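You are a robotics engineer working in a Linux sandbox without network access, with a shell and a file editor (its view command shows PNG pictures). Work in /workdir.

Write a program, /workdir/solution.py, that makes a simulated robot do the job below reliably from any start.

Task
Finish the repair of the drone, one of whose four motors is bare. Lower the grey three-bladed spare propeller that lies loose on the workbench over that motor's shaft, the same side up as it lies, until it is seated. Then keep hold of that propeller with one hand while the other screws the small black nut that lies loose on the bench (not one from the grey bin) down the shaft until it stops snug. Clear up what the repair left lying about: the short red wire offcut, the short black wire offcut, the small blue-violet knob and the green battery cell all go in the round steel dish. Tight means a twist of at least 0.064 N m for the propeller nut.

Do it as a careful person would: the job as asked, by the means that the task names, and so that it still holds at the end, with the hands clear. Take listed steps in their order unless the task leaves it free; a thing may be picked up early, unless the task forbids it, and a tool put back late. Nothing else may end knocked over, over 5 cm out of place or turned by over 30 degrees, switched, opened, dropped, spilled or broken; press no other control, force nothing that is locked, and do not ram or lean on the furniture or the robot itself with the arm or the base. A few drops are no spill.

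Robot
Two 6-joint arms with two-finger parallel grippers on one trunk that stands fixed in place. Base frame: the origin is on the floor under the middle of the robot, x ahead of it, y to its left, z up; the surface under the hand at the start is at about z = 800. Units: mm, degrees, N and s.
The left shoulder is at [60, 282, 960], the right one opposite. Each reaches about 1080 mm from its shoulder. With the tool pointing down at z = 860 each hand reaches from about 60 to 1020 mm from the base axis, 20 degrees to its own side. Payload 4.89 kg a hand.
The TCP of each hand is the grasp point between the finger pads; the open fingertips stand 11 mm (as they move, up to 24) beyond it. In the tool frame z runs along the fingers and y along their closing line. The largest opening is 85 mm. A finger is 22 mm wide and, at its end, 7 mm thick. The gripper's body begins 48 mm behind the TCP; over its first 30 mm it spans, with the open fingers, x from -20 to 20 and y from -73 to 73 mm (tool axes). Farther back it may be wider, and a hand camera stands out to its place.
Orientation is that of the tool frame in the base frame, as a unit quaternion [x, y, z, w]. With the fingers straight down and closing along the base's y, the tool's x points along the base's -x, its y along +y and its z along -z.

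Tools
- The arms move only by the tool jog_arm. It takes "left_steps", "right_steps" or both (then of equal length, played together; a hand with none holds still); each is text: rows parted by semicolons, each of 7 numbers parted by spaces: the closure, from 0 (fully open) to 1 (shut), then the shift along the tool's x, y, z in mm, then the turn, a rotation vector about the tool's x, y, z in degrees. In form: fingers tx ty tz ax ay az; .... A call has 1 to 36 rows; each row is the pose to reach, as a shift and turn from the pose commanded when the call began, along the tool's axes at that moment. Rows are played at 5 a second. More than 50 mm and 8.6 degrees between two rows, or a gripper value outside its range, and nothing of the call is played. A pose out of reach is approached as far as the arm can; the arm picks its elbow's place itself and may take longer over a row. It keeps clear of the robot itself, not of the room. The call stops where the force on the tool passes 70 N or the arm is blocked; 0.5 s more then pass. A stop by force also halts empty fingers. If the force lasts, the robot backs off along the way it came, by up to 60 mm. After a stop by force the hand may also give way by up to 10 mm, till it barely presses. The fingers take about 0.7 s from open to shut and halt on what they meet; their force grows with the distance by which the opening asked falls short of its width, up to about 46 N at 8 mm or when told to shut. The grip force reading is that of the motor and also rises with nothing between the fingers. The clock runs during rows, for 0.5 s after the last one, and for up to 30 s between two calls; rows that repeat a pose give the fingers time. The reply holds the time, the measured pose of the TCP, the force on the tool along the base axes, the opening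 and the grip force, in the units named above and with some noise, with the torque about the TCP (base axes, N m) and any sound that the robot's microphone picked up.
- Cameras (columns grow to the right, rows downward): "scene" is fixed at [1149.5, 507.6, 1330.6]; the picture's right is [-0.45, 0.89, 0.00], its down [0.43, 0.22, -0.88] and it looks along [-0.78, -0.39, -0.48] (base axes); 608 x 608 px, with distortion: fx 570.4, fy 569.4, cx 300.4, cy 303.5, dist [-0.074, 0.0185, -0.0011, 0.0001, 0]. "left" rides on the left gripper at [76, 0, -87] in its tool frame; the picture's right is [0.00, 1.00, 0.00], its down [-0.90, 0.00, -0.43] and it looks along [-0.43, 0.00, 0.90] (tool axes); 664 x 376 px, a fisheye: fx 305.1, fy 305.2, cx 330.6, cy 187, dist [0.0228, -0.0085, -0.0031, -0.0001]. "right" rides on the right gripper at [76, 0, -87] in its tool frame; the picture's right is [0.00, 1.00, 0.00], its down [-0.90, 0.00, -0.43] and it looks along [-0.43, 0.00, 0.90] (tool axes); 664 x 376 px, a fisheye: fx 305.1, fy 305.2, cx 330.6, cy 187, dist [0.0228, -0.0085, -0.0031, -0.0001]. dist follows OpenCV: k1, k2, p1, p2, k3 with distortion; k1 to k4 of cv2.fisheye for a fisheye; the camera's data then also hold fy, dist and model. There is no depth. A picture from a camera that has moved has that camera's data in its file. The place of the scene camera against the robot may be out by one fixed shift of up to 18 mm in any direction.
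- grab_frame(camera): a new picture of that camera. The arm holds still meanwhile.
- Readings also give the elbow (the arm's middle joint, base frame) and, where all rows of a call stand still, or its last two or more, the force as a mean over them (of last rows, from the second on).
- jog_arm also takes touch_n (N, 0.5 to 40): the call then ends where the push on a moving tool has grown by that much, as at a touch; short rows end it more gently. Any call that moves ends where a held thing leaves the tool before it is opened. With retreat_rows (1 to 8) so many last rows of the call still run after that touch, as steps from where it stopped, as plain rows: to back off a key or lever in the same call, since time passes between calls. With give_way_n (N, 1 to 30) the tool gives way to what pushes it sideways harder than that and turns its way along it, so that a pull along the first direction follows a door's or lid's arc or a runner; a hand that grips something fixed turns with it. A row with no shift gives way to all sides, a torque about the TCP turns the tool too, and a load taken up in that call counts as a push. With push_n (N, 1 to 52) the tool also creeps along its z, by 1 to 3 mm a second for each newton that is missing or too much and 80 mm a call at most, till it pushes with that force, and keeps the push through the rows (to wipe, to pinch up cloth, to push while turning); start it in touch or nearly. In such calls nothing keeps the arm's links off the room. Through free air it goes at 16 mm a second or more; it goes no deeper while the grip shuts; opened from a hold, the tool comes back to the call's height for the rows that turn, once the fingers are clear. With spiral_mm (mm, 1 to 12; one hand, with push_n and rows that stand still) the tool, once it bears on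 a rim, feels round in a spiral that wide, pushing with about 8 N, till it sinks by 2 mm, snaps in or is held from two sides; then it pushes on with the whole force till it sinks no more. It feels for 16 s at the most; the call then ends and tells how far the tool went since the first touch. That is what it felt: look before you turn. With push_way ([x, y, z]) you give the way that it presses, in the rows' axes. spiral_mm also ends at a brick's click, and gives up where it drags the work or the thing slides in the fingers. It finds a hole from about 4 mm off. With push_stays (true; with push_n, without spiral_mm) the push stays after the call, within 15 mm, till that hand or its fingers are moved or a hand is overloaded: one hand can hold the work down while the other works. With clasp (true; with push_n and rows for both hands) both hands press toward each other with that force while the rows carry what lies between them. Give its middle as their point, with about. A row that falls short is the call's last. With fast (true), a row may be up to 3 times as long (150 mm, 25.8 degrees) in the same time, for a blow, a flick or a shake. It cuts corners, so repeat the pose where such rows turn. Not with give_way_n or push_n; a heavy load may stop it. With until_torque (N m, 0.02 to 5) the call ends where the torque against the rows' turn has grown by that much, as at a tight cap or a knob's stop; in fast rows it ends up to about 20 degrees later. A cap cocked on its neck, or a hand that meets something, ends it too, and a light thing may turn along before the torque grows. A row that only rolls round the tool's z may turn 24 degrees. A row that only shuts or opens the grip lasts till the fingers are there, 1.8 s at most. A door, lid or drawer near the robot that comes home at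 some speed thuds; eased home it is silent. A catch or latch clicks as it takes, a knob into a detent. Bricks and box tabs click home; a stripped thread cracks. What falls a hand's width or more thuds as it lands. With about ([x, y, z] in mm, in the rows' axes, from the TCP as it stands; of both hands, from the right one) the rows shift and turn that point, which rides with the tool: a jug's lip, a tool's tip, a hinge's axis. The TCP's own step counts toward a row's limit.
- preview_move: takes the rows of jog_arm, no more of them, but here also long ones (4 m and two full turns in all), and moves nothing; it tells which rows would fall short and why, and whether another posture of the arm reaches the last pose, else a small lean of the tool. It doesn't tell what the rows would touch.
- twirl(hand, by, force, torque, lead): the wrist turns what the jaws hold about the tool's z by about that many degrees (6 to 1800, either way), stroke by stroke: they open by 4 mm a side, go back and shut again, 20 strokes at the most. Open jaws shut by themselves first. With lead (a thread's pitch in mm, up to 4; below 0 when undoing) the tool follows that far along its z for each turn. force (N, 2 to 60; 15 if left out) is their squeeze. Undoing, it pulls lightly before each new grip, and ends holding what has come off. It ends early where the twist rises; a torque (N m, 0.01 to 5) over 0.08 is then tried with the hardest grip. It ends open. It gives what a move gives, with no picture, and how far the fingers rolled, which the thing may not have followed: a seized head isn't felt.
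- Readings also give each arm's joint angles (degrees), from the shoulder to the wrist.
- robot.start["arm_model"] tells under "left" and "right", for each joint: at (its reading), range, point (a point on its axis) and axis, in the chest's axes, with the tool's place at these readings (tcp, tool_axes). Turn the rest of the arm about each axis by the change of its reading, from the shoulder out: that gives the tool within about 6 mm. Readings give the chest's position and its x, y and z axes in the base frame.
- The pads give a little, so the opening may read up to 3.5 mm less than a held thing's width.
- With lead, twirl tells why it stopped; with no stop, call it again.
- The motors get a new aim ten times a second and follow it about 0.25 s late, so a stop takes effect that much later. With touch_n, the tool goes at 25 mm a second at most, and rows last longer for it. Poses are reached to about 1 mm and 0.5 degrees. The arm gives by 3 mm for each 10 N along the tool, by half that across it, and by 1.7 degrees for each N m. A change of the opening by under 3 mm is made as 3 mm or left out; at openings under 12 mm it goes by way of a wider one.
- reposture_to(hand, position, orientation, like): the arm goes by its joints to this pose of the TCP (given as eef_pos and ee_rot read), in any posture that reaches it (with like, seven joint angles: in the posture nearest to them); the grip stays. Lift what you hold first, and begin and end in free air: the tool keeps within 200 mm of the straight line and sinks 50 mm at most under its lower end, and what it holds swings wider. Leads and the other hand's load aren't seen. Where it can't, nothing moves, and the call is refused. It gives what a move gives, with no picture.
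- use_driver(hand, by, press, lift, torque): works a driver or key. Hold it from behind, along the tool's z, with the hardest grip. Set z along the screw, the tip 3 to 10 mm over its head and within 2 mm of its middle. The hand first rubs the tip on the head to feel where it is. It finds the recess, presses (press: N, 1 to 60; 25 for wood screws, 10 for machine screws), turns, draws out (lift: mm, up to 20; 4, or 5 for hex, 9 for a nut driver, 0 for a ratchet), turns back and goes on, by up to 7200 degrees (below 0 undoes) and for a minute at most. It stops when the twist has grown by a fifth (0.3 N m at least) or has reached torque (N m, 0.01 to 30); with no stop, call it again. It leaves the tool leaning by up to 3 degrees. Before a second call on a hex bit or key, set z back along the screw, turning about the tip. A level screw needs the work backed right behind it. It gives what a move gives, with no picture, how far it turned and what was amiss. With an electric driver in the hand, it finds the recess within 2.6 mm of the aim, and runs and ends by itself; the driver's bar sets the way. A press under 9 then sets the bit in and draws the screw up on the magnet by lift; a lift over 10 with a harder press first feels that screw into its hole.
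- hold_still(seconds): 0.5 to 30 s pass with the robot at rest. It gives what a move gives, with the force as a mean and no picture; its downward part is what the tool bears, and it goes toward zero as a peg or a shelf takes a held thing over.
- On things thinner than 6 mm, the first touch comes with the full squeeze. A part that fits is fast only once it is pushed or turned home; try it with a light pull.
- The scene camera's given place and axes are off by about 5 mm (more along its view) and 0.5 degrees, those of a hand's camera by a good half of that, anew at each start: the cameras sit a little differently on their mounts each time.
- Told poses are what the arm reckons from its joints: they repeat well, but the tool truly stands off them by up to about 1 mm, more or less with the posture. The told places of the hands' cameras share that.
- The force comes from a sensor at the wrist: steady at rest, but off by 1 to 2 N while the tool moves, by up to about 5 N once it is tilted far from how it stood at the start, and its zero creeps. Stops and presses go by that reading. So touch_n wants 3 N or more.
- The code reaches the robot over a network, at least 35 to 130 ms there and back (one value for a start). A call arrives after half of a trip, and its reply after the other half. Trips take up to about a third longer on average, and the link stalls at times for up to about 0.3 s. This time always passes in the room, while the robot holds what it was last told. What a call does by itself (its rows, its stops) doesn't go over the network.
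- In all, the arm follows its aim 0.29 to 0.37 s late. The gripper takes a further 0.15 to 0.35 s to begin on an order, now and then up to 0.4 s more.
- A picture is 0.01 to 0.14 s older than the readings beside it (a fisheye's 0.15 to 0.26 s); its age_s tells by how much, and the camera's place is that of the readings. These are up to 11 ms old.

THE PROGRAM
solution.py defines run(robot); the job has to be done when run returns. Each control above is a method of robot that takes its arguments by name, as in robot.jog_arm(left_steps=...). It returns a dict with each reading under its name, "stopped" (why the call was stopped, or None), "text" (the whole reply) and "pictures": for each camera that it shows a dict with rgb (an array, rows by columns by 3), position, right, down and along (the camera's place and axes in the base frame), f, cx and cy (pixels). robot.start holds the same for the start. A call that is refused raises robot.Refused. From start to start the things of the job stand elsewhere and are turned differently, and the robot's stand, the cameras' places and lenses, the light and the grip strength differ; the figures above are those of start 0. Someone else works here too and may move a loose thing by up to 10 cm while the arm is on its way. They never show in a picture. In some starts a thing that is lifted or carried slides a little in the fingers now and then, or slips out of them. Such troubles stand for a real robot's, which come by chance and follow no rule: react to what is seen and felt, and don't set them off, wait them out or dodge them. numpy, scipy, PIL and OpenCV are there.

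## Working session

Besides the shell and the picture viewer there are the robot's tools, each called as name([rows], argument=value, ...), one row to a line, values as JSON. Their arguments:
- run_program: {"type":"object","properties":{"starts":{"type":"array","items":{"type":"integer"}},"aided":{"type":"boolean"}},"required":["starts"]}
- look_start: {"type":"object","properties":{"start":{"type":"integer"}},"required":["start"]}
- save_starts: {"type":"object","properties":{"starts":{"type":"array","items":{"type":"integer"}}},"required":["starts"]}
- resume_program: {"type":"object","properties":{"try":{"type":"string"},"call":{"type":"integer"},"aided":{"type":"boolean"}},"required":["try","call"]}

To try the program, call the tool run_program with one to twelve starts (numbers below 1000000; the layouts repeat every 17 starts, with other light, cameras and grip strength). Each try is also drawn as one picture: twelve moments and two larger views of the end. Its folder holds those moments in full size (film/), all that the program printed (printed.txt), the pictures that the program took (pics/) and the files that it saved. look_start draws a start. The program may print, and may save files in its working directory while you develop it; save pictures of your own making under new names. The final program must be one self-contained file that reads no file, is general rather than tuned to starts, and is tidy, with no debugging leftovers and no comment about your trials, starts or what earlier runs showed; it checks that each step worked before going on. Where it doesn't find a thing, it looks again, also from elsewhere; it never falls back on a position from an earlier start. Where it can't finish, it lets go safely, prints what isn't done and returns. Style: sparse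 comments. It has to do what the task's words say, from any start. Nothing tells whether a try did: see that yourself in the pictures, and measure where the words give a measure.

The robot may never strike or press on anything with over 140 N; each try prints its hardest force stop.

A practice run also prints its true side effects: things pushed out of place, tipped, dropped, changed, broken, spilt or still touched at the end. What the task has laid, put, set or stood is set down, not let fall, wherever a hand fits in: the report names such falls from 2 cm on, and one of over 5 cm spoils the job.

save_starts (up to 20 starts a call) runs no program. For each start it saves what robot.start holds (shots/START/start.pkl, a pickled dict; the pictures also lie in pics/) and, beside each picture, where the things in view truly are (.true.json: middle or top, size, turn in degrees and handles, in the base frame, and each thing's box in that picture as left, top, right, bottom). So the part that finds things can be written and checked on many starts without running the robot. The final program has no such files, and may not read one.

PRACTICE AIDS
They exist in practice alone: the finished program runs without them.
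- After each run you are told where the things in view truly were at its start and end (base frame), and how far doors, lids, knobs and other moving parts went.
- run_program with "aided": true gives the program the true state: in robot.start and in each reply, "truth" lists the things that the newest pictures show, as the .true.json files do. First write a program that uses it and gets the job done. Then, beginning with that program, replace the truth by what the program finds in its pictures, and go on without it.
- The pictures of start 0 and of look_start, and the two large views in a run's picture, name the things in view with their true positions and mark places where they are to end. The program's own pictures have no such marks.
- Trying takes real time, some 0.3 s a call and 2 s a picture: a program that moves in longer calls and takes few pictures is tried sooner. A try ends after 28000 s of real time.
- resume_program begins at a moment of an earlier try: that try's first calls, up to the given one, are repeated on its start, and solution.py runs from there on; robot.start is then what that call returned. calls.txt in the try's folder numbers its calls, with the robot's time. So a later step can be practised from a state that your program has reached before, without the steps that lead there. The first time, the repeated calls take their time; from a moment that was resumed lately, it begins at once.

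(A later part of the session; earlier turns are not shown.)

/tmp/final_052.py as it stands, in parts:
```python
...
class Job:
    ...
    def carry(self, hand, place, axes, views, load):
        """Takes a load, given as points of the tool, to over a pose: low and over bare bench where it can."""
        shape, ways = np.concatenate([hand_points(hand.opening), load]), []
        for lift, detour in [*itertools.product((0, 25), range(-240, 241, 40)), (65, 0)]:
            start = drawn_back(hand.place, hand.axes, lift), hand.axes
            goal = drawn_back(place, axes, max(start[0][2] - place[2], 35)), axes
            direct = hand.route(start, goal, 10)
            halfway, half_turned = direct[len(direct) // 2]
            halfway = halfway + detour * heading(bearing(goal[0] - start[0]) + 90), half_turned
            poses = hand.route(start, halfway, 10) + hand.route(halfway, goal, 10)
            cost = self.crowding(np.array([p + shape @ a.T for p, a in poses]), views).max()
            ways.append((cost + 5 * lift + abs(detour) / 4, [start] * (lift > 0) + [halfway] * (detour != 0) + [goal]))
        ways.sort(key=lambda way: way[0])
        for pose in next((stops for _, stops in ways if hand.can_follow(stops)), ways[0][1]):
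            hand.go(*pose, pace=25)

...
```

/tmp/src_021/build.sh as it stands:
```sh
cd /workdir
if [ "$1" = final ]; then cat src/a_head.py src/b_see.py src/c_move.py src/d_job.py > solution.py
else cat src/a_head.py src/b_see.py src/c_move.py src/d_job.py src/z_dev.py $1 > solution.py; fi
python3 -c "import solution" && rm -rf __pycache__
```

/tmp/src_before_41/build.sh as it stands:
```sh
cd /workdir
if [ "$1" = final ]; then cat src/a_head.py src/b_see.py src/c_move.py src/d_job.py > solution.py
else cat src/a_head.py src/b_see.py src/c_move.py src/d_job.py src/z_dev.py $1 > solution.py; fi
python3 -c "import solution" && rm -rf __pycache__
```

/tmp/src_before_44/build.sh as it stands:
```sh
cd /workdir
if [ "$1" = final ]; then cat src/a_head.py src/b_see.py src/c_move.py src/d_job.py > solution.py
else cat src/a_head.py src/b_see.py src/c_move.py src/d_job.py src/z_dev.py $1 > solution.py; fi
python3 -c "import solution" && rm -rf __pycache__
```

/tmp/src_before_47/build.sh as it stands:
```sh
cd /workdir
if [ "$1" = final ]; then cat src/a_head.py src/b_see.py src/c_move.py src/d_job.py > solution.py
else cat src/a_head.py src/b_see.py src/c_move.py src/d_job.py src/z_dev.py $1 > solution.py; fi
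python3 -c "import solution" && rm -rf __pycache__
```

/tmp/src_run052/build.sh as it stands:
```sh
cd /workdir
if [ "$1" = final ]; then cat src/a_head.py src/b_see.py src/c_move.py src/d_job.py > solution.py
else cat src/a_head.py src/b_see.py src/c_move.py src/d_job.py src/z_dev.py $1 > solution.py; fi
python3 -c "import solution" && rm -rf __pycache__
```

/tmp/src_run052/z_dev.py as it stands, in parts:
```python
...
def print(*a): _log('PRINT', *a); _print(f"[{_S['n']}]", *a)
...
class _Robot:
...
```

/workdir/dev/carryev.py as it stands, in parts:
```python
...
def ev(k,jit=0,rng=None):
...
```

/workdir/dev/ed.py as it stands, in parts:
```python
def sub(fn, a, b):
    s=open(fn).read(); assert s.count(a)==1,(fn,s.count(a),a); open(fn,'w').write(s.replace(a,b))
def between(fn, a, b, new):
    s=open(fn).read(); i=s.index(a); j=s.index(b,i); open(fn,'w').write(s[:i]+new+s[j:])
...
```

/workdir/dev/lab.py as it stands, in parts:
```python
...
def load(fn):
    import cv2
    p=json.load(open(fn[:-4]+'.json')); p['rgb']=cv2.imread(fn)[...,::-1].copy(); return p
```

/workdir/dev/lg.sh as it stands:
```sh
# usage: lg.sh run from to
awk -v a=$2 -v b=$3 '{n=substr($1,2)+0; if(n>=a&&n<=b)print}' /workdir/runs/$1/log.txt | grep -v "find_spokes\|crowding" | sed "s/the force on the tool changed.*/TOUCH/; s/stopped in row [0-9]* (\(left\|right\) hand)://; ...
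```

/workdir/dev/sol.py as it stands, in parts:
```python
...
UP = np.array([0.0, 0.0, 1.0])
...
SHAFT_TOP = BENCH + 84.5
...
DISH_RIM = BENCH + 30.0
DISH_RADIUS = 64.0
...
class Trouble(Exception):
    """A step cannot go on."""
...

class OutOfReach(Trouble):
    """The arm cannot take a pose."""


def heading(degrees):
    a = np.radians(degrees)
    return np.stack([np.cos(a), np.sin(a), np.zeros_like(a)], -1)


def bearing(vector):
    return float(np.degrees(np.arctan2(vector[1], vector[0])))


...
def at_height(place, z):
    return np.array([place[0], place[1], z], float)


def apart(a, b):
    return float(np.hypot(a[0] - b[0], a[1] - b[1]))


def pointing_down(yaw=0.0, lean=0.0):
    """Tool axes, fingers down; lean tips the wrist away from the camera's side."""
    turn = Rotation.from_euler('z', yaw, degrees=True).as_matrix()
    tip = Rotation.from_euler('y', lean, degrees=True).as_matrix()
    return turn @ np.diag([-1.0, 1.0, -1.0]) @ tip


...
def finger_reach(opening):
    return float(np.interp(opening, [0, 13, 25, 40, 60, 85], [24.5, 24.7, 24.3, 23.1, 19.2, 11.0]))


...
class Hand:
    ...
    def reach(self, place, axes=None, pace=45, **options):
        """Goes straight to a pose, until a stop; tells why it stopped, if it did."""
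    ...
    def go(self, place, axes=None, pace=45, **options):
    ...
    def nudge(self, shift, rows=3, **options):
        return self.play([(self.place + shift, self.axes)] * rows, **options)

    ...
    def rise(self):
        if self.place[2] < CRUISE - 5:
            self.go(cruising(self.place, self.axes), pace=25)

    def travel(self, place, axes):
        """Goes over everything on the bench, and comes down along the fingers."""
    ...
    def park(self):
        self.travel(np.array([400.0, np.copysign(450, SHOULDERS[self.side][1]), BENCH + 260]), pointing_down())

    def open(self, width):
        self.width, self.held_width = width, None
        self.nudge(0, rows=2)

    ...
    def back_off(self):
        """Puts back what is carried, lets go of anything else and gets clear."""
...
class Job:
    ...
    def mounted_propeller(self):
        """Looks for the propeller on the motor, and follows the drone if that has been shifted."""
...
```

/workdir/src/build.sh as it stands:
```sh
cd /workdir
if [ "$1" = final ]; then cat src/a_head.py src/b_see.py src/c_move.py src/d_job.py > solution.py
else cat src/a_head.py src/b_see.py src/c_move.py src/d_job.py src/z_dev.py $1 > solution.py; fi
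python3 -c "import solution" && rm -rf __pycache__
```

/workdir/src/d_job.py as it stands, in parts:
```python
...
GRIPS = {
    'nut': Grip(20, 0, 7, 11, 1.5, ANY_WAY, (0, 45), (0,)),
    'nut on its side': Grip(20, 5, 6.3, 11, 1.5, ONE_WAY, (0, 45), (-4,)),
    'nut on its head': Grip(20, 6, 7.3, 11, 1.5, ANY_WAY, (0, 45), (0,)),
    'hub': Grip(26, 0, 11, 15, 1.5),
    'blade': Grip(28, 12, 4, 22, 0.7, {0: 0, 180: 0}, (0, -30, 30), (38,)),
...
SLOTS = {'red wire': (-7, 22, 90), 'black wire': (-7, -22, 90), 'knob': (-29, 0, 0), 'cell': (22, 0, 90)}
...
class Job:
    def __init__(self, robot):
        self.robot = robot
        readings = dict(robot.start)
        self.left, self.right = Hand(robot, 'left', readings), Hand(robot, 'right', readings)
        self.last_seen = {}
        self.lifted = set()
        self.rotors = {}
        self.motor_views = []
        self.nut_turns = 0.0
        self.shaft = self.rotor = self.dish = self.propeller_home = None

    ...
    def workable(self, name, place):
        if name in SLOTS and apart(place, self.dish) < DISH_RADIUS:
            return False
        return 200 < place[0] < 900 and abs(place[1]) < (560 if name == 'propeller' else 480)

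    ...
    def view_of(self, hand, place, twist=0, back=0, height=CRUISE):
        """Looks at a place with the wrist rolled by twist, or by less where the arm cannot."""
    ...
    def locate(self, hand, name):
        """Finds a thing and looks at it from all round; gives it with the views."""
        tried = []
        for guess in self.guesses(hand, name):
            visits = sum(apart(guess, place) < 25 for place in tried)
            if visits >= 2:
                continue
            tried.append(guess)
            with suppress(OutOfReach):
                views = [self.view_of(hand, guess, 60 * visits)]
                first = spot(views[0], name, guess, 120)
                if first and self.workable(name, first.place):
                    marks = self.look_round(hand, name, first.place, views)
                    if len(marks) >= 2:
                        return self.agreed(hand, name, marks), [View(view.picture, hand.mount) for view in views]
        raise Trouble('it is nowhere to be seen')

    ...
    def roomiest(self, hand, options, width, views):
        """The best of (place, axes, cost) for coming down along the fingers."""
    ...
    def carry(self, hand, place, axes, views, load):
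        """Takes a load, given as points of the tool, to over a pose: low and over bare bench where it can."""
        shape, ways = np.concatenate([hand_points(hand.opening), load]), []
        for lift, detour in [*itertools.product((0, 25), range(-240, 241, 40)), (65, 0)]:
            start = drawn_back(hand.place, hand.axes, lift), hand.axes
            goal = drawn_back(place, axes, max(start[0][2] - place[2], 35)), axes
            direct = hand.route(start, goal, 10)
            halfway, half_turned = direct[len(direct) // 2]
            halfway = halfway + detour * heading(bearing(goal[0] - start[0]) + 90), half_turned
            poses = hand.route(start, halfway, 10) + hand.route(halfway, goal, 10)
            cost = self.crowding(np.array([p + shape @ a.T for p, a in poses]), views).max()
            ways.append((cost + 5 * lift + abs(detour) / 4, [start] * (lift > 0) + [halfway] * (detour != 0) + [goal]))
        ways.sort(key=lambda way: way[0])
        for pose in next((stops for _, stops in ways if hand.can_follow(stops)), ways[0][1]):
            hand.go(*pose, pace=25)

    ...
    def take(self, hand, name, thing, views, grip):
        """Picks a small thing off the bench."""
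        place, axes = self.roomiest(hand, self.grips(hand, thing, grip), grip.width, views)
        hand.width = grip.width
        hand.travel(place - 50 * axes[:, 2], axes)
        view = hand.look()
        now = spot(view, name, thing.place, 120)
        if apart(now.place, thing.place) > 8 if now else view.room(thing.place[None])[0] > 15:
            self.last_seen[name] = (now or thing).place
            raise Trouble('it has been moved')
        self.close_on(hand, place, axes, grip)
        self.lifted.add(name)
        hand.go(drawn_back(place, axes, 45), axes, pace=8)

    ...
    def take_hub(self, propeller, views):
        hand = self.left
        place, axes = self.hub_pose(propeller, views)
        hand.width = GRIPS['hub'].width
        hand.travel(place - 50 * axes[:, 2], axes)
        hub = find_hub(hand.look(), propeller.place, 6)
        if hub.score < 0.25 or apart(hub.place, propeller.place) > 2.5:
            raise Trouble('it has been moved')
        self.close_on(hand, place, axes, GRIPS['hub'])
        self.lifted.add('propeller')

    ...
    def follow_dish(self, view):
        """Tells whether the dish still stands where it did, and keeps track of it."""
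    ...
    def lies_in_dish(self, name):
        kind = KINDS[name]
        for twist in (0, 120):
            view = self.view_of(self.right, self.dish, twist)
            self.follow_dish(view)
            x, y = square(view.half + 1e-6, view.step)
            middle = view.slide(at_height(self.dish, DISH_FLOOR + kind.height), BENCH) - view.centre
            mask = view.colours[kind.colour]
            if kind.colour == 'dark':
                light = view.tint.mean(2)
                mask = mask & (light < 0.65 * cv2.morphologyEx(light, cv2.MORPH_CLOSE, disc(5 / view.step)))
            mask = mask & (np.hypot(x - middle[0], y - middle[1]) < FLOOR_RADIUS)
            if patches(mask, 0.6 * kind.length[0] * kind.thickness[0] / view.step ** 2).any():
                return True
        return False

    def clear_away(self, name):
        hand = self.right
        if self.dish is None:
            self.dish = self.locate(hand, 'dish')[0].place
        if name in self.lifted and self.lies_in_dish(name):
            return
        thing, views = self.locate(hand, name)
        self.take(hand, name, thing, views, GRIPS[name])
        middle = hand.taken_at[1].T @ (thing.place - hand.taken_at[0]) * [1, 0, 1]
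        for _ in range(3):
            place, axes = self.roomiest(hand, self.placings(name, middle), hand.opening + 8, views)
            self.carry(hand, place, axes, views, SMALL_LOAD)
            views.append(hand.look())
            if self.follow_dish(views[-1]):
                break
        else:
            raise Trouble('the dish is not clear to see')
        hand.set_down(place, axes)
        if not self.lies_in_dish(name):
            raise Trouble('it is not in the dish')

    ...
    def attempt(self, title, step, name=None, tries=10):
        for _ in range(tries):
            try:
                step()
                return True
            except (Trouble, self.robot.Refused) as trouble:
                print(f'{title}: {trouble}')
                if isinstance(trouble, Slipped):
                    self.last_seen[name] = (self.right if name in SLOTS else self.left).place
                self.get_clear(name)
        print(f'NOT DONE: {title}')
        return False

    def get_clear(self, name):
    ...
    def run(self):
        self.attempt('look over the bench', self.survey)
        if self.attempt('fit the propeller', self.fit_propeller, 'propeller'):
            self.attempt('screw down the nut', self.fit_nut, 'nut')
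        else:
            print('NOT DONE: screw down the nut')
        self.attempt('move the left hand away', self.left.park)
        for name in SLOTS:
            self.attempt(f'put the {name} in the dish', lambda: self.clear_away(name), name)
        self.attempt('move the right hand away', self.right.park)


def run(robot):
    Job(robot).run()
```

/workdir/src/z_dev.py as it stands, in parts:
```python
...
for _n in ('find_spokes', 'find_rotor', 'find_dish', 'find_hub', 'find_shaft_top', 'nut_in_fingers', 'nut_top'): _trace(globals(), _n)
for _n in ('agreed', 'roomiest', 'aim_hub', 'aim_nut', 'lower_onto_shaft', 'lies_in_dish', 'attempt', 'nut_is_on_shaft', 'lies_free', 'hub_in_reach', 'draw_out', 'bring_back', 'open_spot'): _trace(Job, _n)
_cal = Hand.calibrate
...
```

```bash
cd /workdir && grep -h "slipped" runs/0[3-5]*/printed.txt | sed 's/^\[[0-9]*\] //' | sort | uniq -c; grep -l "propeller: it slipped" runs/*/printed.txt; ls -d runs/0[3-5]*  | cut -d_ -f1 | uniq -c | awk '{printf "%s:%s ",$2,$1}'; grep -B6 -A3 "slipped" runs/0{30,31,32,33,34,42,51}_*/log.txt 2>/dev/null | grep -B3 "PRINT.*slipped" | cut -c1-170 | head -70
```

```text
     83 fit the propeller: it slipped out of the fingers
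     13 getting clear: it slipped out of the fingers
      4 put the black wire in the dish: it slipped out of the fingers
     10 put the cell in the dish: it slipped out of the fingers
      1 put the knob in the dish: it slipped out of the fingers
      5 put the red wire in the dish: it slipped out of the fingers
      3 screw down the nut: it slipped out of the fingers
      2 take nut: it slipped out of the fingers
runs/032_start112/printed.txt
runs/032_start113/printed.txt
runs/032_start114/printed.txt
runs/042_start403/printed.txt
runs/042_start409/printed.txt
runs/045_start402/printed.txt
runs/045_start404/printed.txt
runs/045_start405/printed.txt
runs/045_start406/printed.txt
runs/045_start407/printed.txt
runs/045_start408/printed.txt
runs/046_start402/printed.txt
runs/046_start404/printed.txt
runs/046_start405/printed.txt
runs/046_start407/printed.txt
runs/046_start408/printed.txt
runs/046_start410/printed.txt
runs/047_start402/printed.txt
runs/047_start404/printed.txt
runs/047_start405/printed.txt
runs/047_start407/printed.txt
runs/047_start408/printed.txt
runs/047_start410/printed.txt
runs/049_start402/printed.txt
runs/049_start404/printed.txt
runs/049_start405/printed.txt
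runs/049_start407/printed.txt
runs/049_start408/printed.txt
runs/050_start402/printed.txt
runs/050_start405/printed.txt
runs/050_start407/printed.txt
runs/050_start408/printed.txt
runs/050_start410/printed.txt
runs/030:12 runs/031:3 runs/032:3 runs/033:12 runs/034:1 runs/035:1 runs/036:1 runs/037:1 runs/038:1 runs/039:1 runs/040:1 runs/041:6 runs/042:12 runs/043:4 runs/044:4 runs/045:6 runs/046:6 runs/047:6 runs/048:3 runs/049:5 runs/050:5 runs/051:12 runs/052:12 runs/053:1 runs/030_start100/log.txt-[99 162s]   l {'touch_n': 6} [520.4, 0.3, 826.0] F [-0.4, 0.2, 1.3] op 20.4
runs/030_start100/log.txt-[100 164s]   l  [520.4, 0.3, 826.0] F [-0.7, 0.3, 1.6] op 8.1
runs/030_start100/log.txt-[101 165s]   l  [520.6, -0.1, 871.3] F [-0.5, 0.5, 0.2] op 0.0 stopped in row 7 (left hand): the held thing left the tool; the commanded pose is
runs/030_start100/log.txt:[101 165s] PRINT screw down the nut: it slipped out of the fingers
--
runs/030_start100/log.txt-[162 274s]   r  [635.6, -1.7, 874.5] F [-1.5, 0.3, 0.8] op 39.9 stopped in row 1 (left hand): the held thing left the tool; the commanded pose i
runs/030_start100/log.txt-[162 274s] PRINT getting clear: the right hand did not get there (stopped in row 1 (left hand): the held thing left the tool; the commanded pose
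runs/030_start100/log.txt-[163 275s]   r  [635.4, -1.7, 874.6] F [-1.5, 0.4, 0.5] op 39.9
runs/030_start100/log.txt:[166 282s] PRINT getting clear: it slipped out of the fingers
--
runs/030_start101/log.txt-[157 407s]   r {'touch_n': 4} [459.1, 30.1, 824.2] F [-0.1, -0.8, 0.4] op 22.4 stopped in row 8 (right hand): the force on the tool changed by a
runs/030_start101/log.txt-[158 408s]   r  [461.4, 34.7, 827.8] F [-0.8, -0.7, 0.0] op 4.6 stops so far: 1, the hardest at 94 N stopped in row 1 (right hand): the force on
runs/030_start101/log.txt-[159 410s]   r  [458.9, 29.7, 869.7] F [0.2, -0.6, -0.3] op 0.0 stops so far: 1, the hardest at 94 N
runs/030_start101/log.txt:[159 410s] PRINT put the red wire in the dish: it slipped out of the fingers
--
runs/032_start112/log.txt-[58 102s] DROP 0
runs/032_start112/log.txt-[59 104s]   l  [396.7, 377.0, 863.6] F [1.2, -0.7, -1.1] op 18.0
runs/032_start112/log.txt-[60 106s]   l  [396.7, 377.0, 863.6] F [1.1, -0.7, -0.9] op 0.0
runs/032_start112/log.txt:[60 106s] PRINT fit the propeller: it slipped out of the fingers
--
runs/032_start112/log.txt-[87 155s] DROP 1
runs/032_start112/log.txt-[88 157s]   l  [395.6, 378.8, 878.5] F [0.3, -0.2, -0.8] op 18.0
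runs/032_start112/log.txt-[89 159s]   l  [395.6, 378.8, 878.5] F [0.6, -0.3, -1.0] op 0.0
runs/032_start112/log.txt:[89 159s] PRINT fit the propeller: it slipped out of the fingers
--
runs/032_start112/log.txt-[116 206s] DROP 2
runs/032_start112/log.txt-[117 207s]   l  [419.5, 361.9, 888.3] F [0.9, -0.2, -1.4] op 18.0
runs/032_start112/log.txt-[118 209s]   l  [419.5, 361.9, 888.3] F [1.0, -0.4, -1.5] op 0.0
runs/032_start112/log.txt:[118 209s] PRINT fit the propeller: it slipped out of the fingers
--
runs/032_start112/log.txt-[144 256s] DROP 0
runs/032_start112/log.txt-[145 257s]   l  [423.2, 364.1, 863.5] F [0.6, -0.5, -1.3] op 18.0
runs/032_start112/log.txt-[146 259s]   l  [423.2, 364.1, 863.5] F [0.5, 0.1, -1.0] op 0.0
runs/032_start112/log.txt:[146 259s] PRINT fit the propeller: it slipped out of the fingers
--
runs/032_start112/log.txt-[174 308s] DROP 1
runs/032_start112/log.txt-[175 310s]   l  [422.4, 364.5, 878.0] F [0.9, -0.2, -1.4] op 18.0
runs/032_start112/log.txt-[176 311s]   l  [422.4, 364.5, 878.0] F [0.8, -0.3, -1.3] op 0.0
runs/032_start112/log.txt:[176 311s] PRINT fit the propeller: it slipped out of the fingers
--
runs/032_start112/log.txt-[207 364s]   l  [420.5, 367.9, 862.7] F [0.7, 0.2, -2.0] op 13.2
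runs/032_start112/log.txt-[208 366s] DROP 3
runs/032_start112/log.txt-[209 368s]   l  [420.0, 368.0, 960.6] F [1.4, 0.5, -1.2] op 18.0 heard: thud
runs/032_start112/log.txt:[210 370s] PRINT fit the propeller: it slipped out of the fingers
--
runs/032_start113/log.txt-[57 101s] DROP 0
runs/032_start113/log.txt-[58 103s]   l  [366.4, 331.3, 863.8] F [0.6, 0.3, -0.1] op 17.5
runs/032_start113/log.txt-[59 105s]   l  [366.4, 331.3, 863.7] F [0.6, 0.4, 0.0] op 0.0
runs/032_start113/log.txt:[59 105s] PRINT fit the propeller: it slipped out of the fingers
--
runs/032_start113/log.txt-[87 155s] DROP 1
runs/032_start113/log.txt-[88 156s]   l  [366.8, 331.9, 878.6] F [-0.1, 0.4, 0.2] op 17.5
runs/032_start113/log.txt-[89 158s]   l  [366.8, 331.9, 878.6] F [-0.1, 0.3, 0.2] op 0.0
runs/032_start113/log.txt:[89 158s] PRINT fit the propeller: it slipped out of the fingers
--
runs/032_start113/log.txt-[117 208s] DROP 2
runs/032_start113/log.txt-[118 210s]   l  [387.2, 313.5, 887.9] F [0.2, 0.7, 0.1] op 17.5
runs/032_start113/log.txt-[119 212s]   l  [387.2, 313.5, 887.9] F [0.3, 0.3, 0.0] op 0.0
runs/032_start113/log.txt:[119 212s] PRINT fit the propeller: it slipped out of the fingers
--
runs/032_start113/log.txt-[146 262s] DROP 0
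runs/032_start113/log.txt-[147 263s]   l  [384.0, 317.1, 862.9] F [0.5, 0.6, 0.1] op 17.5
runs/032_start113/log.txt-[148 265s]   l  [384.0, 317.1, 862.9] F [0.7, 0.4, 0.0] op 0.0
runs/032_start113/log.txt:[148 265s] PRINT fit the propeller: it slipped out of the fingers
--
runs/032_start113/log.txt-[177 317s] DROP 1
runs/032_start113/log.txt-[178 319s]   l  [384.8, 316.1, 878.6] F [0.5, 0.7, 0.0] op 17.5
runs/032_start113/log.txt-[179 320s]   l  [384.8, 316.1, 878.6] F [0.7, 0.7, -0.2] op 0.0
runs/032_start113/log.txt:[179 320s] PRINT fit the propeller: it slipped out of the fingers
--
```

```bash
cd /workdir && cat > /tmp/ev2.py <<'E'
import sys; sys.path.insert(0,'/workdir/dev')
from carryev import *
import collections
rng=np.random.default_rng(0); res=[ev(k,j,rng) for k in S for j in (0,25,25,60,60)]
print(collections.Counter(r[2] for r in res)); print([(r[0],r[2],r[3]) for r in res if r[4]<8 or float(r[3].split()[-1])<15])
E
for w in "(1 if lift else 4) * cost + 5 * lift" "(1 if lift else 4) * cost + 4 * lift"; do sed "s/cost + 5 \* lift/$w/" /tmp/final_052.py > dev/sol.py; echo w "$w"; python3 /tmp/ev2.py; done
```

```text
w (1 if lift else 4) * cost + 5 * lift
Counter({'lift 60': 77, 'lift 100': 32, 'lift 35': 11})
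[('503', 'lift 60', 'tx 19 tape 36 sticks 2'), ('505', 'lift 60', 'tx 19 tape 36 sticks 13'), ('506', 'lift 60', 'tx 7 tape 36 sticks 55'), ('507', 'lift 100', 'tx -3 tape 57 sticks 36'), ('507', 'lift 100', 'tx -3 tape 76 sticks 14'), ('508', 'lift 60', 'tx 19 tape 36 sticks 14'), ('510', 'lift 60', 'tx 8 tape 36 sticks 32'), ('511', 'lift 60', 'tx -3 tape 36 sticks 38'), ('513', 'lift 60', 'tx 19 tape 36 sticks 13'), ('515', 'lift 60', 'tx 19 tape 36 sticks 13'), ('522', 'lift 60', 'tx 19 tape 36 sticks 11')]
w (1 if lift else 4) * cost + 4 * lift
Counter({'lift 60': 60, 'lift 100': 50, 'lift 35': 10})
[('506', 'lift 60', 'tx 7 tape 36 sticks 55'), ('507', 'lift 100', 'tx -3 tape 57 sticks 36'), ('507', 'lift 100', 'tx -3 tape 76 sticks 14'), ('508', 'lift 60', 'tx 19 tape 36 sticks 14'), ('510', 'lift 60', 'tx 8 tape 36 sticks 32'), ('511', 'lift 60', 'tx -3 tape 36 sticks 38'), ('513', 'lift 60', 'tx 19 tape 36 sticks 13')]
```

```bash
cd /workdir && cat > /tmp/q.py <<'E'
import sys; sys.path.insert(0,'/workdir/dev')
from ed import *
sub(D, """            ways.append((cost + 5 * lift + abs(detour) / 4, [start] * (lift > 0) + [halfway] * (detour != 0) + [goal]))
""", """            cost = (cost + 4 * lift if lift else 4 * cost) + abs(detour) / 4
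            ways.append((cost, [start] * (lift > 0) + [halfway] * (detour != 0) + [goal]))
""")
sub(A, '''class OutOfReach(Trouble):''', '''class Missing(Trouble):
    """The search has not found a thing."""


class OutOfReach(Trouble):''')
sub(D, "raise Trouble('it is nowhere to be seen')", "raise Missing('it is nowhere to be seen')")
sub(D, "self.lifted = set()\n", "self.lifted = {}\n")
sub(D, "        self.nut_turns = 0.0\n        self.shaft", "        self.undone = {}\n        self.nut_turns = 0.0\n        self.dish_shift = np.zeros(3)\n        self.shaft")
sub(D, "self.lifted.add(name)", "self.lifted[name] = thing.place")
sub(D, "self.lifted.add('propeller')", "self.lifted['propeller'] = propeller.place")
sub(D, '''    def clear_away(self, name):
''', '''    def slide_dish(self, shift):
        """Pushes the dish along the bench by its rim, with the fingers shut."""
        hand, way, gap = self.right, heading(bearing(shift)), 8
        place = at_height(self.dish - (DISH_RADIUS + gap + 7) * way, DISH_RIM - 6 + finger_reach(0))
        options = [(place, pointing_down(bearing(way) + turn), 0) for turn in (-90, 90)]
        place, axes = self.roomiest(hand, options, 0, self.overviews)
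        hand.width = 0
        hand.travel(place + 15 * UP, axes)
        hand.go(place, axes, pace=3, touch_n=6)
        hand.reach(place + gap * way + shift, pace=3, touch_n=8)
        moved = max((hand.place - place) @ way - gap, 0) * way
        self.dish, self.dish_shift = self.dish + moved, self.dish_shift + moved
        hand.nudge(-gap * way)
        self.follow_dish(self.view_of(hand, self.dish))

    def uncover(self, place):
        """Slides the dish off a place beside it, the way that has room."""
        ways = bearing(self.dish - place) + np.array([0.0, -20, 20, -40, 40])
        shifts = 36 * heading(ways)
        rims = (at_height(self.dish, DISH_RIM) + shifts[:, None]
                + DISH_RADIUS * heading(ways[:, None] + np.arange(-60, 61, 15)))
        room = np.max([view.room(rims) for view in self.overviews], 0).min(1)
        self.slide_dish(shifts[np.argmax(np.minimum(room, 8))])

    def put_dish_back(self):
        if np.linalg.norm(self.dish_shift) > 10:
            self.dish = self.locate(self.right, 'dish')[0].place
            self.slide_dish(-self.dish_shift)

    def find_leftover(self, name):
        """Finds it with room for the fingers round it. One that was dropped may lie hidden under the dish's rim."""
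        try:
            thing, views = self.locate(self.right, name)
        except Missing:
            if name not in self.lifted or np.linalg.norm(self.dish_shift) > 10:
                raise
            self.uncover(self.lifted[name])
            thing, views = self.locate(self.right, name)
        if apart(thing.place, self.dish) < DISH_RADIUS + GRIPS[name].width / 2 + 10:
            self.uncover(thing.place)
            thing, views = self.locate(self.right, name)
        return thing, views

    def clear_away(self, name):
''')
sub(D, """        thing, views = self.locate(hand, name)
        self.take(hand, name, thing, views, GRIPS[name])""", """        thing, views = self.find_leftover(name)
        self.take(hand, name, thing, views, GRIPS[name])""")
sub(D, """                step()
                return True
""", """                step()
                self.undone.pop(title, None)
                return True
""")
sub(D, """                print(f'{title}: {trouble}')
                if isinstance""", """                print(f'{title}: {trouble}')
                self.undone[title] = trouble
                if isinstance""")
sub(D, """        print(f'NOT DONE: {title}')
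        return False
""", """        return False
""")
between(D, "        else:\n            print('NOT DONE: screw", "\n\ndef run(robot)", """        else:
            self.undone['screw down the nut'] = 'the propeller is not fitted'
        self.attempt('move the left hand away', self.left.park)
        waiting = list(SLOTS)
        for name in 2 * waiting:
            if name in waiting:
                if self.attempt(f'put the {name} in the dish', lambda: self.clear_away(name), name, tries=6):
                    waiting.remove(name)
                self.attempt('put the dish back', self.put_dish_back, tries=3)
        self.attempt('move the right hand away', self.right.park)
        for title, reason in self.undone.items():
            print(f'NOT DONE: {title} ({reason})')
""")
sub(Z, "'open_spot'):", "'open_spot', 'slide_dish', 'uncover'):")
E
python3 /tmp/q.py && tail -32 src/d_job.py && cat > dev/e28.py <<'E'


def run(robot):
    job = Job(_Robot(robot))
    job.right.width = 85; job.right.rise()
    job.attempt('look over the bench', job.survey)
    job.lifted['red wire'] = np.array([513.0, 70, 802]); job.last_seen['red wire'] = np.array([500.0, -215, 870])
    job.last_seen['dish'] = np.array([519.0, -254, 830])
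    job.attempt('red', lambda: job.clear_away('red wire'), 'red wire', tries=4)
    job.attempt('back', job.put_dish_back, tries=2)
    job.right.park(); print(job.undone, job.dish, job.dish_shift)
E
sh src/build.sh dev/e28.py
```

```text
            try:
                if name == 'nut':
                    if self.left.held_width is None:
                        self.left.back_off()
                    self.left.rise()
                    self.let_go_of_propeller()
                self.left.back_off()
                self.right.back_off()
                return
            except (Trouble, self.robot.Refused) as trouble:
                print(f'getting clear: {trouble}')

    def run(self):
        self.attempt('look over the bench', self.survey)
        if self.attempt('fit the propeller', self.fit_propeller, 'propeller'):
            self.attempt('screw down the nut', self.fit_nut, 'nut')
        else:
            self.undone['screw down the nut'] = 'the propeller is not fitted'
        self.attempt('move the left hand away', self.left.park)
        waiting = list(SLOTS)
        for name in 2 * waiting:
            if name in waiting:
                if self.attempt(f'put the {name} in the dish', lambda: self.clear_away(name), name, tries=6):
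                    waiting.remove(name)
                self.attempt('put the dish back', self.put_dish_back, tries=3)
        self.attempt('move the right hand away', self.right.park)
        for title, reason in self.undone.items():
            print(f'NOT DONE: {title} ({reason})')


def run(robot):
    Job(robot).run()
```

resume_program(try="052_start517", call=177, aided=true)

```text
start 517: the program ran to its end; ended at 625 s after 144 calls; force stops 0; side effects: none; picture: runs/054_start517/film.png
truly, at the start (base frame, mm): drone motor middle [802.0, 27.0, 859.0], turned to 0.0 degrees (shut 0.0, open 360.0); clockwise spare propeller middle [522.0, 399.0, 805.0], turned 60.0 degrees; lithium cell middle [417.0, -82.0, 809.0], turned -99.0 degrees; steel parts dish middle [519.0, -254.0, 815.0], turned 23.0 degrees; control knob middle [553.0, -43.0, 810.0], turned -17.0 degrees; wire offcut middle [582.0, 64.0, 802.0], turned 123.0 degrees; wire offcut middle [691.0, -144.0, 802.0], turned -19.0 degrees; masking tape middle [540.0, 170.0, 812.0], turned 180.0 degrees; glass fuse middle [646.0, 250.0, 802.0], turned -90.0 degrees; pitch stick middle [738.0, 314.0, 861.0], turned to 0.0 degrees (shut -28.0, open 28.0); deep kit box catch middle [685.0, -304.0, 854.0], turned to 90.0 degrees (shut 0.0, open 90.0); propeller nut middle [620.0, 0.0, 803.0], turned 180.0 degrees; propeller nut middle [751.0, -160.0, 879.0], turned 180.0 degrees; deep kit box catch middle [651.0, -385.0, 854.0], turned to 90.0 degrees (shut 0.0, open 90.0); anticlockwise propeller middle [742.0, -147.0, 873.0], turned 180.0 degrees; servo plug middle [666.0, -388.0, 857.0], turned 167.0 degrees
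truly, at the end (base frame, mm): drone motor middle [799.0, 27.0, 859.0], turned to -28.5 degrees (shut 0.0, open 360.0); clockwise spare propeller middle [790.0, 13.0, 873.0], turned -59.0 degrees; lithium cell middle [417.0, -82.0, 809.0], turned -99.0 degrees; steel parts dish middle [521.0, -252.0, 815.0], turned 27.0 degrees; control knob middle [553.0, -43.0, 810.0], turned -17.0 degrees; wire offcut middle [515.0, -235.0, 816.0], turned -102.0 degrees; wire offcut middle [691.0, -144.0, 802.0], turned -19.0 degrees; deep kit box catch middle [651.0, -385.0, 854.0], turned to 90.0 degrees (shut 0.0, open 90.0); servo plug middle [666.0, -388.0, 857.0], turned 167.0 degrees; voltage knob middle [533.0, -728.0, 884.0], turned to 0.0 degrees (shut 0.0, open 270.0); marker pen middle [380.0, -710.0, 809.0], turned -100.0 degrees; plastic cell tub middle [635.0, 575.0, 818.0], turned -176.0 degrees; output button middle [571.0, -679.0, 829.0], slid to -0.0 (shut 0.0, open 3.0); servo lead middle [713.0, -436.0, 863.0]; nut driver middle [480.0, 681.0, 812.0], turned -90.0 degrees; deep kit box catch middle [685.0, -304.0, 854.0], turned to 90.0 degrees (shut 0.0, open 90.0)
truly, parts that move: drone motor turns from 0 (shut) to 360 (open) degrees: 0 at the start, -28.5 to 0 on the way, -28.5 at the end; pitch stick turns from -28 (shut) to 28 (open) degrees: 0 at the start, 0 to 0 on the way, 0 at the end; deep kit box catch turns from 0 (shut) to 90 (open) degrees: 90 at the start, 90 to 90 on the way, 90 at the end; deep kit box catch turns from 0 (shut) to 90 (open) degrees: 90 at the start, 90 to 90 on the way, 90 at the end; deep kit box catch turns from 0 (shut) to 90 (open) degrees: 90 at the start, 90 to 90 on the way, 90 at the end; radio power switch slides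 from 0 (shut) to 8 (open) mm: -0 at the start, -0 to -0 on the way, -0 at the end; voltage knob turns from 0 (shut) to 270 (open) degrees: 0 at the start, 0 to 0 on the way, 0 at the end; supply power button slides from 0 (shut) to 3 (open) mm: -0 at the start, -0 to -0 on the way, -0 at the end
[144] {} [ 521.95 -249.22  830.  ] [ 0.02 -0.72  0.  ]
```

```bash
cd /workdir && sh dev/lg.sh 054_start517 18 144 150 | grep -v find_dish | head -70
```

```text
[27 490s] agreed (dish) -> S([ 519.73 -251.56  830.  ] a0 s3.00)
[33 496s] lies_in_dish (red wire) -> False
[60 520s] TRUTH [('hium cell', 735, 514, 813, -90.0, 11)]
[80 541s]   preview  joint 3 at its end (1 is at the shoulder)
[81 541s]   preview  joint 3 at its end (1 is at the shoulder)
[82 541s]   preview  joint 3 at its end (1 is at the shoulder)
[83 541s]   preview  joint 3 at its end (1 is at the shoulder)
[84 541s] roomiest () -> ([ 518.08 -172.58  848.5 ],yaw1/lean0)
[86 547s]   r  [518.3, -172.2, 864.0] F [-0.1, 0.0, -0.4] op 0.0
[87 549s]   r t6 [517.7, -172.9, 848.2] F [-0.4, -0.1, -0.3] op 0.0
[88 553s]   r t8 [519.3, -216.0, 848.3] F [0.5, 2.2, 0.4] op 0.0
[89 554s]   r  [518.7, -208.4, 848.0] F [-0.1, -0.5, -0.6] op 0.0
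[93 558s] TRUTH [('arts dish', 522, -285, 815, 27.0, 0)]
[93 558s] slide_dish () -> None
[93 558s] uncover () -> None
[103 568s] calibrate right [-1.2  -0.86 -0.65  0.03 -0.04 -0.12] [ 483.42 -197.83] n 3 res 0.3
[103 568s] agreed (red wire) -> S([ 483.42 -197.83  802.3 ] a42 s3.00)
[104 568s] roomiest () -> ([ 473.73 -206.49  824.54],yaw42/lean0)
[106 574s]   r  [473.4, -206.2, 874.7] F [-0.3, 0.0, -0.7] op 22.0
[108 578s]   r t8 [473.5, -206.4, 832.2] F [-0.1, -0.1, -0.3] op 22.0
[109 579s]   r t8 [473.6, -206.2, 828.3] F [-0.3, -0.1, -0.1] op 22.0
[110 581s]   r t4 [473.8, -206.9, 823.4] F [0.0, 0.1, 0.2] op 22.0  TOUCH
[111 583s]   r {'push_n': 8} [473.8, -206.9, 823.5] F [-1.7, -0.1, 8.0] op 4.4
[112 585s]   r  [473.5, -206.2, 866.0] F [-0.5, 0.1, -0.5] op 4.4
[113 585s] roomiest () -> ([ 513.47 -278.25  837.47],yaw90/lean-0)
[113 585s] carry from [ 473.5 -206.2  866. ]
[115 588s]   r  [513.4, -279.0, 872.4] F [-0.3, -0.1, -0.5] op 4.4
[115 588s] carry to [ 513.4 -279.   872.4]
[116 588s] TRUTH [('re offcut', 515, -267, 851, -101.0, 177)]
[117 590s]   r t7 [513.4, -278.0, 844.1] F [-0.2, -0.2, -0.6] op 4.4
[118 592s]   r t5 [513.1, -277.8, 837.5] F [-0.8, 0.3, 0.8] op 4.4
[119 594s]   r  [513.2, -277.8, 837.5] F [-0.1, -0.4, 2.6] op 12.1
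[123 598s] TRUTH [('re offcut', 515, -266, 816, -101.0, 180)]
[123 598s] lies_in_dish (red wire) -> True
[123 598s] attempt (red,red wire) -> True
[133 607s] agreed (dish) -> S([ 522.67 -283.93  830.  ] a0 s3.00)
[134 607s] roomiest () -> ([ 524.33 -362.91  848.5 ],yaw1/lean0)
[136 612s]   r  [524.3, -363.5, 863.6] F [-0.3, 0.2, -0.2] op 0.0
[137 614s]   r t6 [524.3, -362.7, 848.2] F [0.0, 0.1, -0.3] op 0.0
[138 618s]   r t8 [523.5, -320.2, 849.0] F [0.0, -1.5, -0.9] op 0.0
[139 620s]   r  [523.9, -327.5, 848.6] F [-0.2, 0.6, -0.6] op 0.0
[143 623s] TRUTH [('arts dish', 521, -252, 815, 27.0, 0), ('re offcut', 515, -235, 816, -102.0, 180)]
[143 623s] slide_dish () -> None
[143 623s] attempt (back) -> True
[144 625s] PRINT {} [ 521.95 -249.22  830.  ] [ 0.02 -0.72  0.  ]
```

resume_program(try="052_start517", call=239, aided=true)

```text
start 517: the program ran to its end; ended at 695 s after 145 calls; force stops 0; side effects: none; picture: runs/055_start517/film.png
truly, at the start (base frame, mm): drone motor middle [802.0, 27.0, 859.0], turned to 0.0 degrees (shut 0.0, open 360.0); clockwise spare propeller middle [522.0, 399.0, 805.0], turned 60.0 degrees; lithium cell middle [417.0, -82.0, 809.0], turned -99.0 degrees; steel parts dish middle [519.0, -254.0, 815.0], turned 23.0 degrees; control knob middle [553.0, -43.0, 810.0], turned -17.0 degrees; wire offcut middle [582.0, 64.0, 802.0], turned 123.0 degrees; wire offcut middle [691.0, -144.0, 802.0], turned -19.0 degrees; masking tape middle [540.0, 170.0, 812.0], turned 180.0 degrees; glass fuse middle [646.0, 250.0, 802.0], turned -90.0 degrees; pitch stick middle [738.0, 314.0, 861.0], turned to 0.0 degrees (shut -28.0, open 28.0); deep kit box catch middle [685.0, -304.0, 854.0], turned to 90.0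 degrees (shut 0.0, open 90.0); propeller nut middle [620.0, 0.0, 803.0], turned 180.0 degrees; propeller nut middle [751.0, -160.0, 879.0], turned 180.0 degrees; deep kit box catch middle [651.0, -385.0, 854.0], turned to 90.0 degrees (shut 0.0, open 90.0); anticlockwise propeller middle [742.0, -147.0, 873.0], turned 180.0 degrees; servo plug middle [666.0, -388.0, 857.0], turned 167.0 degrees
truly, at the end (base frame, mm): drone motor middle [799.0, 27.0, 859.0], turned to -28.5 degrees (shut 0.0, open 360.0); clockwise spare propeller middle [790.0, 13.0, 873.0], turned -59.0 degrees; lithium cell middle [417.0, -82.0, 809.0], turned -99.0 degrees; steel parts dish middle [519.0, -253.0, 815.0], turned 27.0 degrees; control knob middle [553.0, -43.0, 810.0], turned -17.0 degrees; wire offcut middle [517.0, -234.0, 816.0], turned -103.0 degrees; wire offcut middle [691.0, -144.0, 802.0], turned -19.0 degrees; deep kit box catch middle [651.0, -385.0, 854.0], turned to 90.0 degrees (shut 0.0, open 90.0); servo plug middle [666.0, -388.0, 857.0], turned 167.0 degrees; voltage knob middle [533.0, -728.0, 884.0], turned to 0.0 degrees (shut 0.0, open 270.0); plastic cell tub middle [635.0, 575.0, 818.0], turned -176.0 degrees; marker pen middle [380.0, -710.0, 809.0], turned -100.0 degrees; output button middle [571.0, -679.0, 829.0], slid to -0.0 (shut 0.0, open 3.0); servo lead middle [713.0, -436.0, 863.0]; nut driver middle [480.0, 681.0, 812.0], turned -90.0 degrees; deep kit box catch middle [685.0, -304.0, 854.0], turned to 90.0 degrees (shut 0.0, open 90.0)
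truly, parts that move: drone motor turns from 0 (shut) to 360 (open) degrees: 0 at the start, -28.5 to 0 on the way, -28.5 at the end; pitch stick turns from -28 (shut) to 28 (open) degrees: 0 at the start, 0 to 0 on the way, 0 at the end; deep kit box catch turns from 0 (shut) to 90 (open) degrees: 90 at the start, 90 to 90 on the way, 90 at the end; deep kit box catch turns from 0 (shut) to 90 (open) degrees: 90 at the start, 90 to 90 on the way, 90 at the end; drone motor turns from 0 (shut) to 360 (open) degrees: -28.5 at the start, -28.5 to -28.5 on the way, -28.5 at the end; thumb stick turns from -25 (shut) to 25 (open) degrees: -0 at the start, -0 to -0 on the way, -0 at the end; drone motor turns from 0 (shut) to 360 (open) degrees: 0 at the start, 0 to 0 on the way, 0 at the end; deep kit box catch turns from 0 (shut) to 90 (open) degrees: 90 at the start, 90 to 90 on the way, 90 at the end
[145] {} [ 519.84 -251.    830.  ] [ 0.01 -1.12  0.  ]
```

```bash
cd /workdir && cat > dev/e29.py <<'E'


def run(robot):
    job = Job(_Robot(robot))
    job.left.rise()
    job.attempt('look over the bench', job.survey)
    job.shaft = np.array([702.0, 27.2, SHAFT_TOP]); job.left.mount = np.array([-0.93, 0.2, -1.77, -0.04, 0, -0.09]); job.left.calibrated = True
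    job.mounted_propeller()
    job.motor_views = [job.view_of(job.left, job.shaft, t) for t in (0, 120, -120)]
    job.lifted['nut'] = np.array([520.0, 0, 802]); job.last_seen['nut'] = np.array([520.0, 0, 802])
    job.attempt('nut', job.take_nut, 'nut', tries=3)
    job.left.back_off()
E
sh src/build.sh dev/e29.py
```

```text
(no output)
```

resume_program(try="052_start522", call=111, aided=true)

```text
start 522: the program ran to its end; ended at 328 s after 88 calls; force stops 0; side effects: none; picture: runs/056_start522/film.png
truly, at the start (base frame, mm): drone motor middle [702.0, 27.0, 859.0], turned to 0.0 degrees (shut 0.0, open 360.0); clockwise spare propeller middle [372.0, 435.0, 805.0], turned 158.0 degrees; lithium cell middle [309.0, -16.0, 809.0], turned -27.0 degrees; steel parts dish middle [396.0, -252.0, 815.0], turned -165.0 degrees; control knob middle [474.0, -70.0, 810.0], turned 121.0 degrees; wire offcut middle [413.0, 20.0, 802.0], turned -130.0 degrees; wire offcut middle [533.0, -40.0, 802.0], turned 57.0 degrees; pitch stick middle [638.0, 314.0, 861.0], turned to 0.0 degrees (shut -28.0, open 28.0); deep kit box catch middle [585.0, -304.0, 854.0], turned to 90.0 degrees (shut 0.0, open 90.0); propeller nut middle [651.0, -160.0, 879.0], turned 180.0 degrees; radio power switch middle [634.0, 364.0, 846.0], slid to -0.0 (shut 0.0, open 8.0); throttle stick middle [626.0, 406.0, 858.0], turned to -28.0 degrees (shut -28.0, open 28.0); anticlockwise propeller middle [642.0, -147.0, 873.0], turned 180.0 degrees; arming switch middle [671.0, 422.0, 858.0], turned to -0.0 degrees (shut 0.0, open 40.0); drone motor middle [651.0, -160.0, 859.0], turned to -0.0 degrees (shut 0.0, open 360.0); deep kit box catch middle [551.0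, -385.0, 854.0], turned to 90.0 degrees (shut 0.0, open 90.0)
truly, at the end (base frame, mm): drone motor middle [702.0, 27.0, 859.0], turned to -19.0 degrees (shut 0.0, open 360.0); clockwise spare propeller middle [694.0, 13.0, 873.0], turned -55.0 degrees; lithium cell middle [309.0, -16.0, 809.0], turned -27.0 degrees; steel parts dish middle [396.0, -252.0, 815.0], turned -165.0 degrees; control knob middle [474.0, -70.0, 810.0], turned 121.0 degrees; wire offcut middle [413.0, 20.0, 802.0], turned -130.0 degrees; wire offcut middle [533.0, -40.0, 802.0], turned 57.0 degrees; propeller nut middle [359.0, 267.0, 803.0], turned -40.0 degrees; masking tape middle [440.0, 170.0, 812.0], turned 180.0 degrees; glass fuse middle [546.0, 250.0, 802.0], turned -90.0 degrees; deep kit box catch middle [551.0, -385.0, 854.0], turned to 90.0 degrees (shut 0.0, open 90.0); servo plug middle [566.0, -388.0, 857.0], turned 167.0 degrees; servo lead middle [613.0, -436.0, 863.0]; pitch stick middle [650.0, 315.0, 861.0], turned to 0.0 degrees (shut -28.0, open 28.0); deep kit box catch middle [585.0, -304.0, 854.0], turned to 90.0 degrees (shut 0.0, open 90.0); supply power button middle [490.0, -646.0, 829.0], slid to -0.0 (shut 0.0, open 3.0)
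truly, parts that move: drone motor turns from 0 (shut) to 360 (open) degrees: 0 at the start, -23.2 to 0 on the way, -19 at the end; pitch stick turns from -28 (shut) to 28 (open) degrees: 0 at the start, 0 to 0 on the way, 0 at the end; deep kit box catch turns from 0 (shut) to 90 (open) degrees: 90 at the start, 90 to 90 on the way, 90 at the end; radio power switch slides from 0 (shut) to 8 (open) mm: -0 at the start, -0 to -0 on the way, 0 at the end; throttle stick turns from -28 (shut) to 28 (open) degrees: -28 at the start, -28 to -28 on the way, -28 at the end; arming switch turns from 0 (shut) to 40 (open) degrees: -0 at the start, -0 to -0 on the way, -0 at the end; drone motor turns from 0 (shut) to 360 (open) degrees: -0 at the start, -0 to -0 on the way, 0 at the end; deep kit box catch turns from 0 (shut) to 90 (open) degrees: 90 at the start, 90 to 90 on the way, 90 at the end
```

```bash
cd /workdir && awk '{n=substr($1,2)+0; if(n>=30)print}' runs/056_start522/log.txt | sed "s/the force on the tool changed.*/TOUCH/" | cut -c1-170; python3 - <<'E'
import json,glob,numpy as np
for f in sorted(glob.glob('/workdir/runs/052_start522/pics/1[2-9]*_left.json')):
    j=json.load(open(f)); print(f[-13:],np.round(j['position']))
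E
```

```text
[44 252s] agreed (nut) -> S([517.45   1.52 802.  ] a71 s3.00)
[44 252s] nut_top () -> [-1.    0.   -0.09]
[44 252s] crowding min/median/max (27.43,64.56,737.34)
[45 252s] roomiest () -> ([513.45   1.52 826.1 ],yaw0/lean0)
[47 261s]   l  [513.5, 1.4, 876.2] F [0.1, 0.0, 0.0] op 20.0
[49 264s]   l {'touch_n': 8} [513.5, 1.5, 834.2] F [0.0, -0.1, 0.2] op 20.0
[50 266s]   l {'touch_n': 8} [513.7, 1.6, 829.8] F [0.3, -0.1, 0.3] op 20.0
[51 267s]   l {'touch_n': 6} [513.7, 1.5, 825.8] F [0.2, -0.1, 0.0] op 20.0
[52 269s]   l  [513.7, 1.5, 825.8] F [0.0, -0.5, 0.2] op 10.4
[53 272s]   l  [513.9, 1.4, 871.7] F [0.2, -0.1, -0.5] op 10.4
[53 272s] crowding min/median/max (0.00,2397.37,21535.28)
[54 272s] roomiest () -> ([361.16 275.8  822.85],yaw86/lean60)
[54 272s] carry from [513.9   1.4 871.7]
[56 274s]   l  [513.9, 1.4, 896.1] F [0.2, -0.2, -0.5] op 10.4
[57 277s]   l  [362.5, 107.7, 896.8] F [0.2, -0.4, -0.1] op 10.4
[58 279s]   l  [361.1, 275.9, 896.9] F [0.3, 1.0, 0.5] op 10.4
[58 279s] carry to [361.1 275.9 896.9]
[59 283s]   l {'touch_n': 7} [361.6, 275.7, 828.4] F [0.5, 0.7, 0.5] op 10.4
[60 285s]   l {'touch_n': 5} [360.5, 275.5, 823.2] F [0.5, 0.9, 0.4] op 10.4
[61 286s]   l  [360.4, 275.5, 823.2] F [0.5, 0.9, 0.5] op 18.4
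[65 291s] TRUTH [('eller nut', 359, 267, 803, -38.0, 0)]
[72 299s] agreed (nut) -> S([359.13 266.84 802.  ] a63 s3.00)
[72 299s] nut_top () -> [0. 0. 1.]
[72 299s] crowding min/median/max (16.62,24.60,1829.24)
[73 299s] roomiest () -> ([359.13 266.84 826.11],yaw0/lean0)
[75 306s]   l  [359.6, 266.4, 876.1] F [0.0, -0.3, 0.5] op 20.0
[77 309s]   l {'touch_n': 8} [359.7, 266.3, 833.9] F [0.3, -0.3, 0.2] op 20.0
[78 310s]   l {'touch_n': 8} [358.7, 267.2, 829.6] F [0.4, -0.2, 0.3] op 20.0
[79 312s]   l {'touch_n': 6} [358.6, 267.4, 826.3] F [0.3, -0.4, 0.2] op 20.0
[80 314s]   l  [358.6, 267.4, 826.3] F [0.3, -0.5, 0.2] op 9.1
[81 316s]   l  [359.7, 266.4, 870.6] F [-0.1, 0.0, -0.6] op 9.1
[81 316s] attempt (nut,nut) -> True
[84 321s]   l  [358.5, 267.3, 866.1] F [0.1, -0.4, 0.2] op 9.1
[85 323s]   l {'touch_n': 7} [358.8, 267.4, 832.5] F [0.1, -0.1, 0.5] op 9.1
[86 325s]   l {'touch_n': 5} [358.7, 267.4, 826.9] F [0.2, -0.3, 0.0] op 9.1
[87 326s]   l  [358.7, 267.4, 827.0] F [-0.1, -0.4, 0.3] op 17.6
120_left.json [ 627.   57. 1047.]
125_left.json [520.  76. 964.]
146_left.json [ 462.  101. 1046.]
150_left.json [ 515. -121. 1047.]
154_left.json [ 625.   59. 1047.]
159_left.json [437.   1. 963.]
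188_left.json [ 453.   42. 1047.]
191_left.json [ 569.  -67. 1047.]
196_left.json [ 656.  124. 1048.]
```

View /workdir/runs/052_start522/film/07_239s.png

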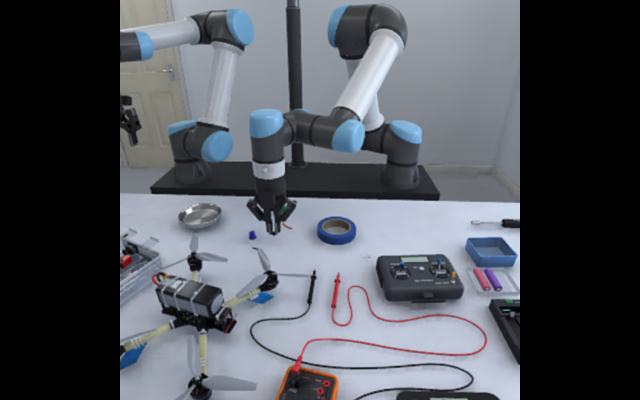

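```bash
cd /workdir && cat > solution.py <<'E'
def run(robot):
    print(robot.start['text'][:900])
    robot.grab_frame(camera='left'); robot.grab_frame(camera='scene')
E
sed -n 138,156p runs/052_start522/calls.txt | tr '\n' ';'
```

```text
138 239.1 s jog_arm;139 239.3 s preview_move;140 239.9 s preview_move;141 244.2 s jog_arm;142 245.9 s jog_arm;143 247.7 s jog_arm;144 249.0 s jog_arm;145 253.3 s jog_arm;146 255.5 s jog_arm;147 257.8 s jog_arm;148 259.5 s jog_arm;149 260.8 s jog_arm;150 262.8 s jog_arm;151 264.7 s jog_arm;152 266.4 s jog_arm;153 268.7 s jog_arm;154 270.3 s jog_arm;155 271.8 s jog_arm;156 271.9 s preview_move;
```

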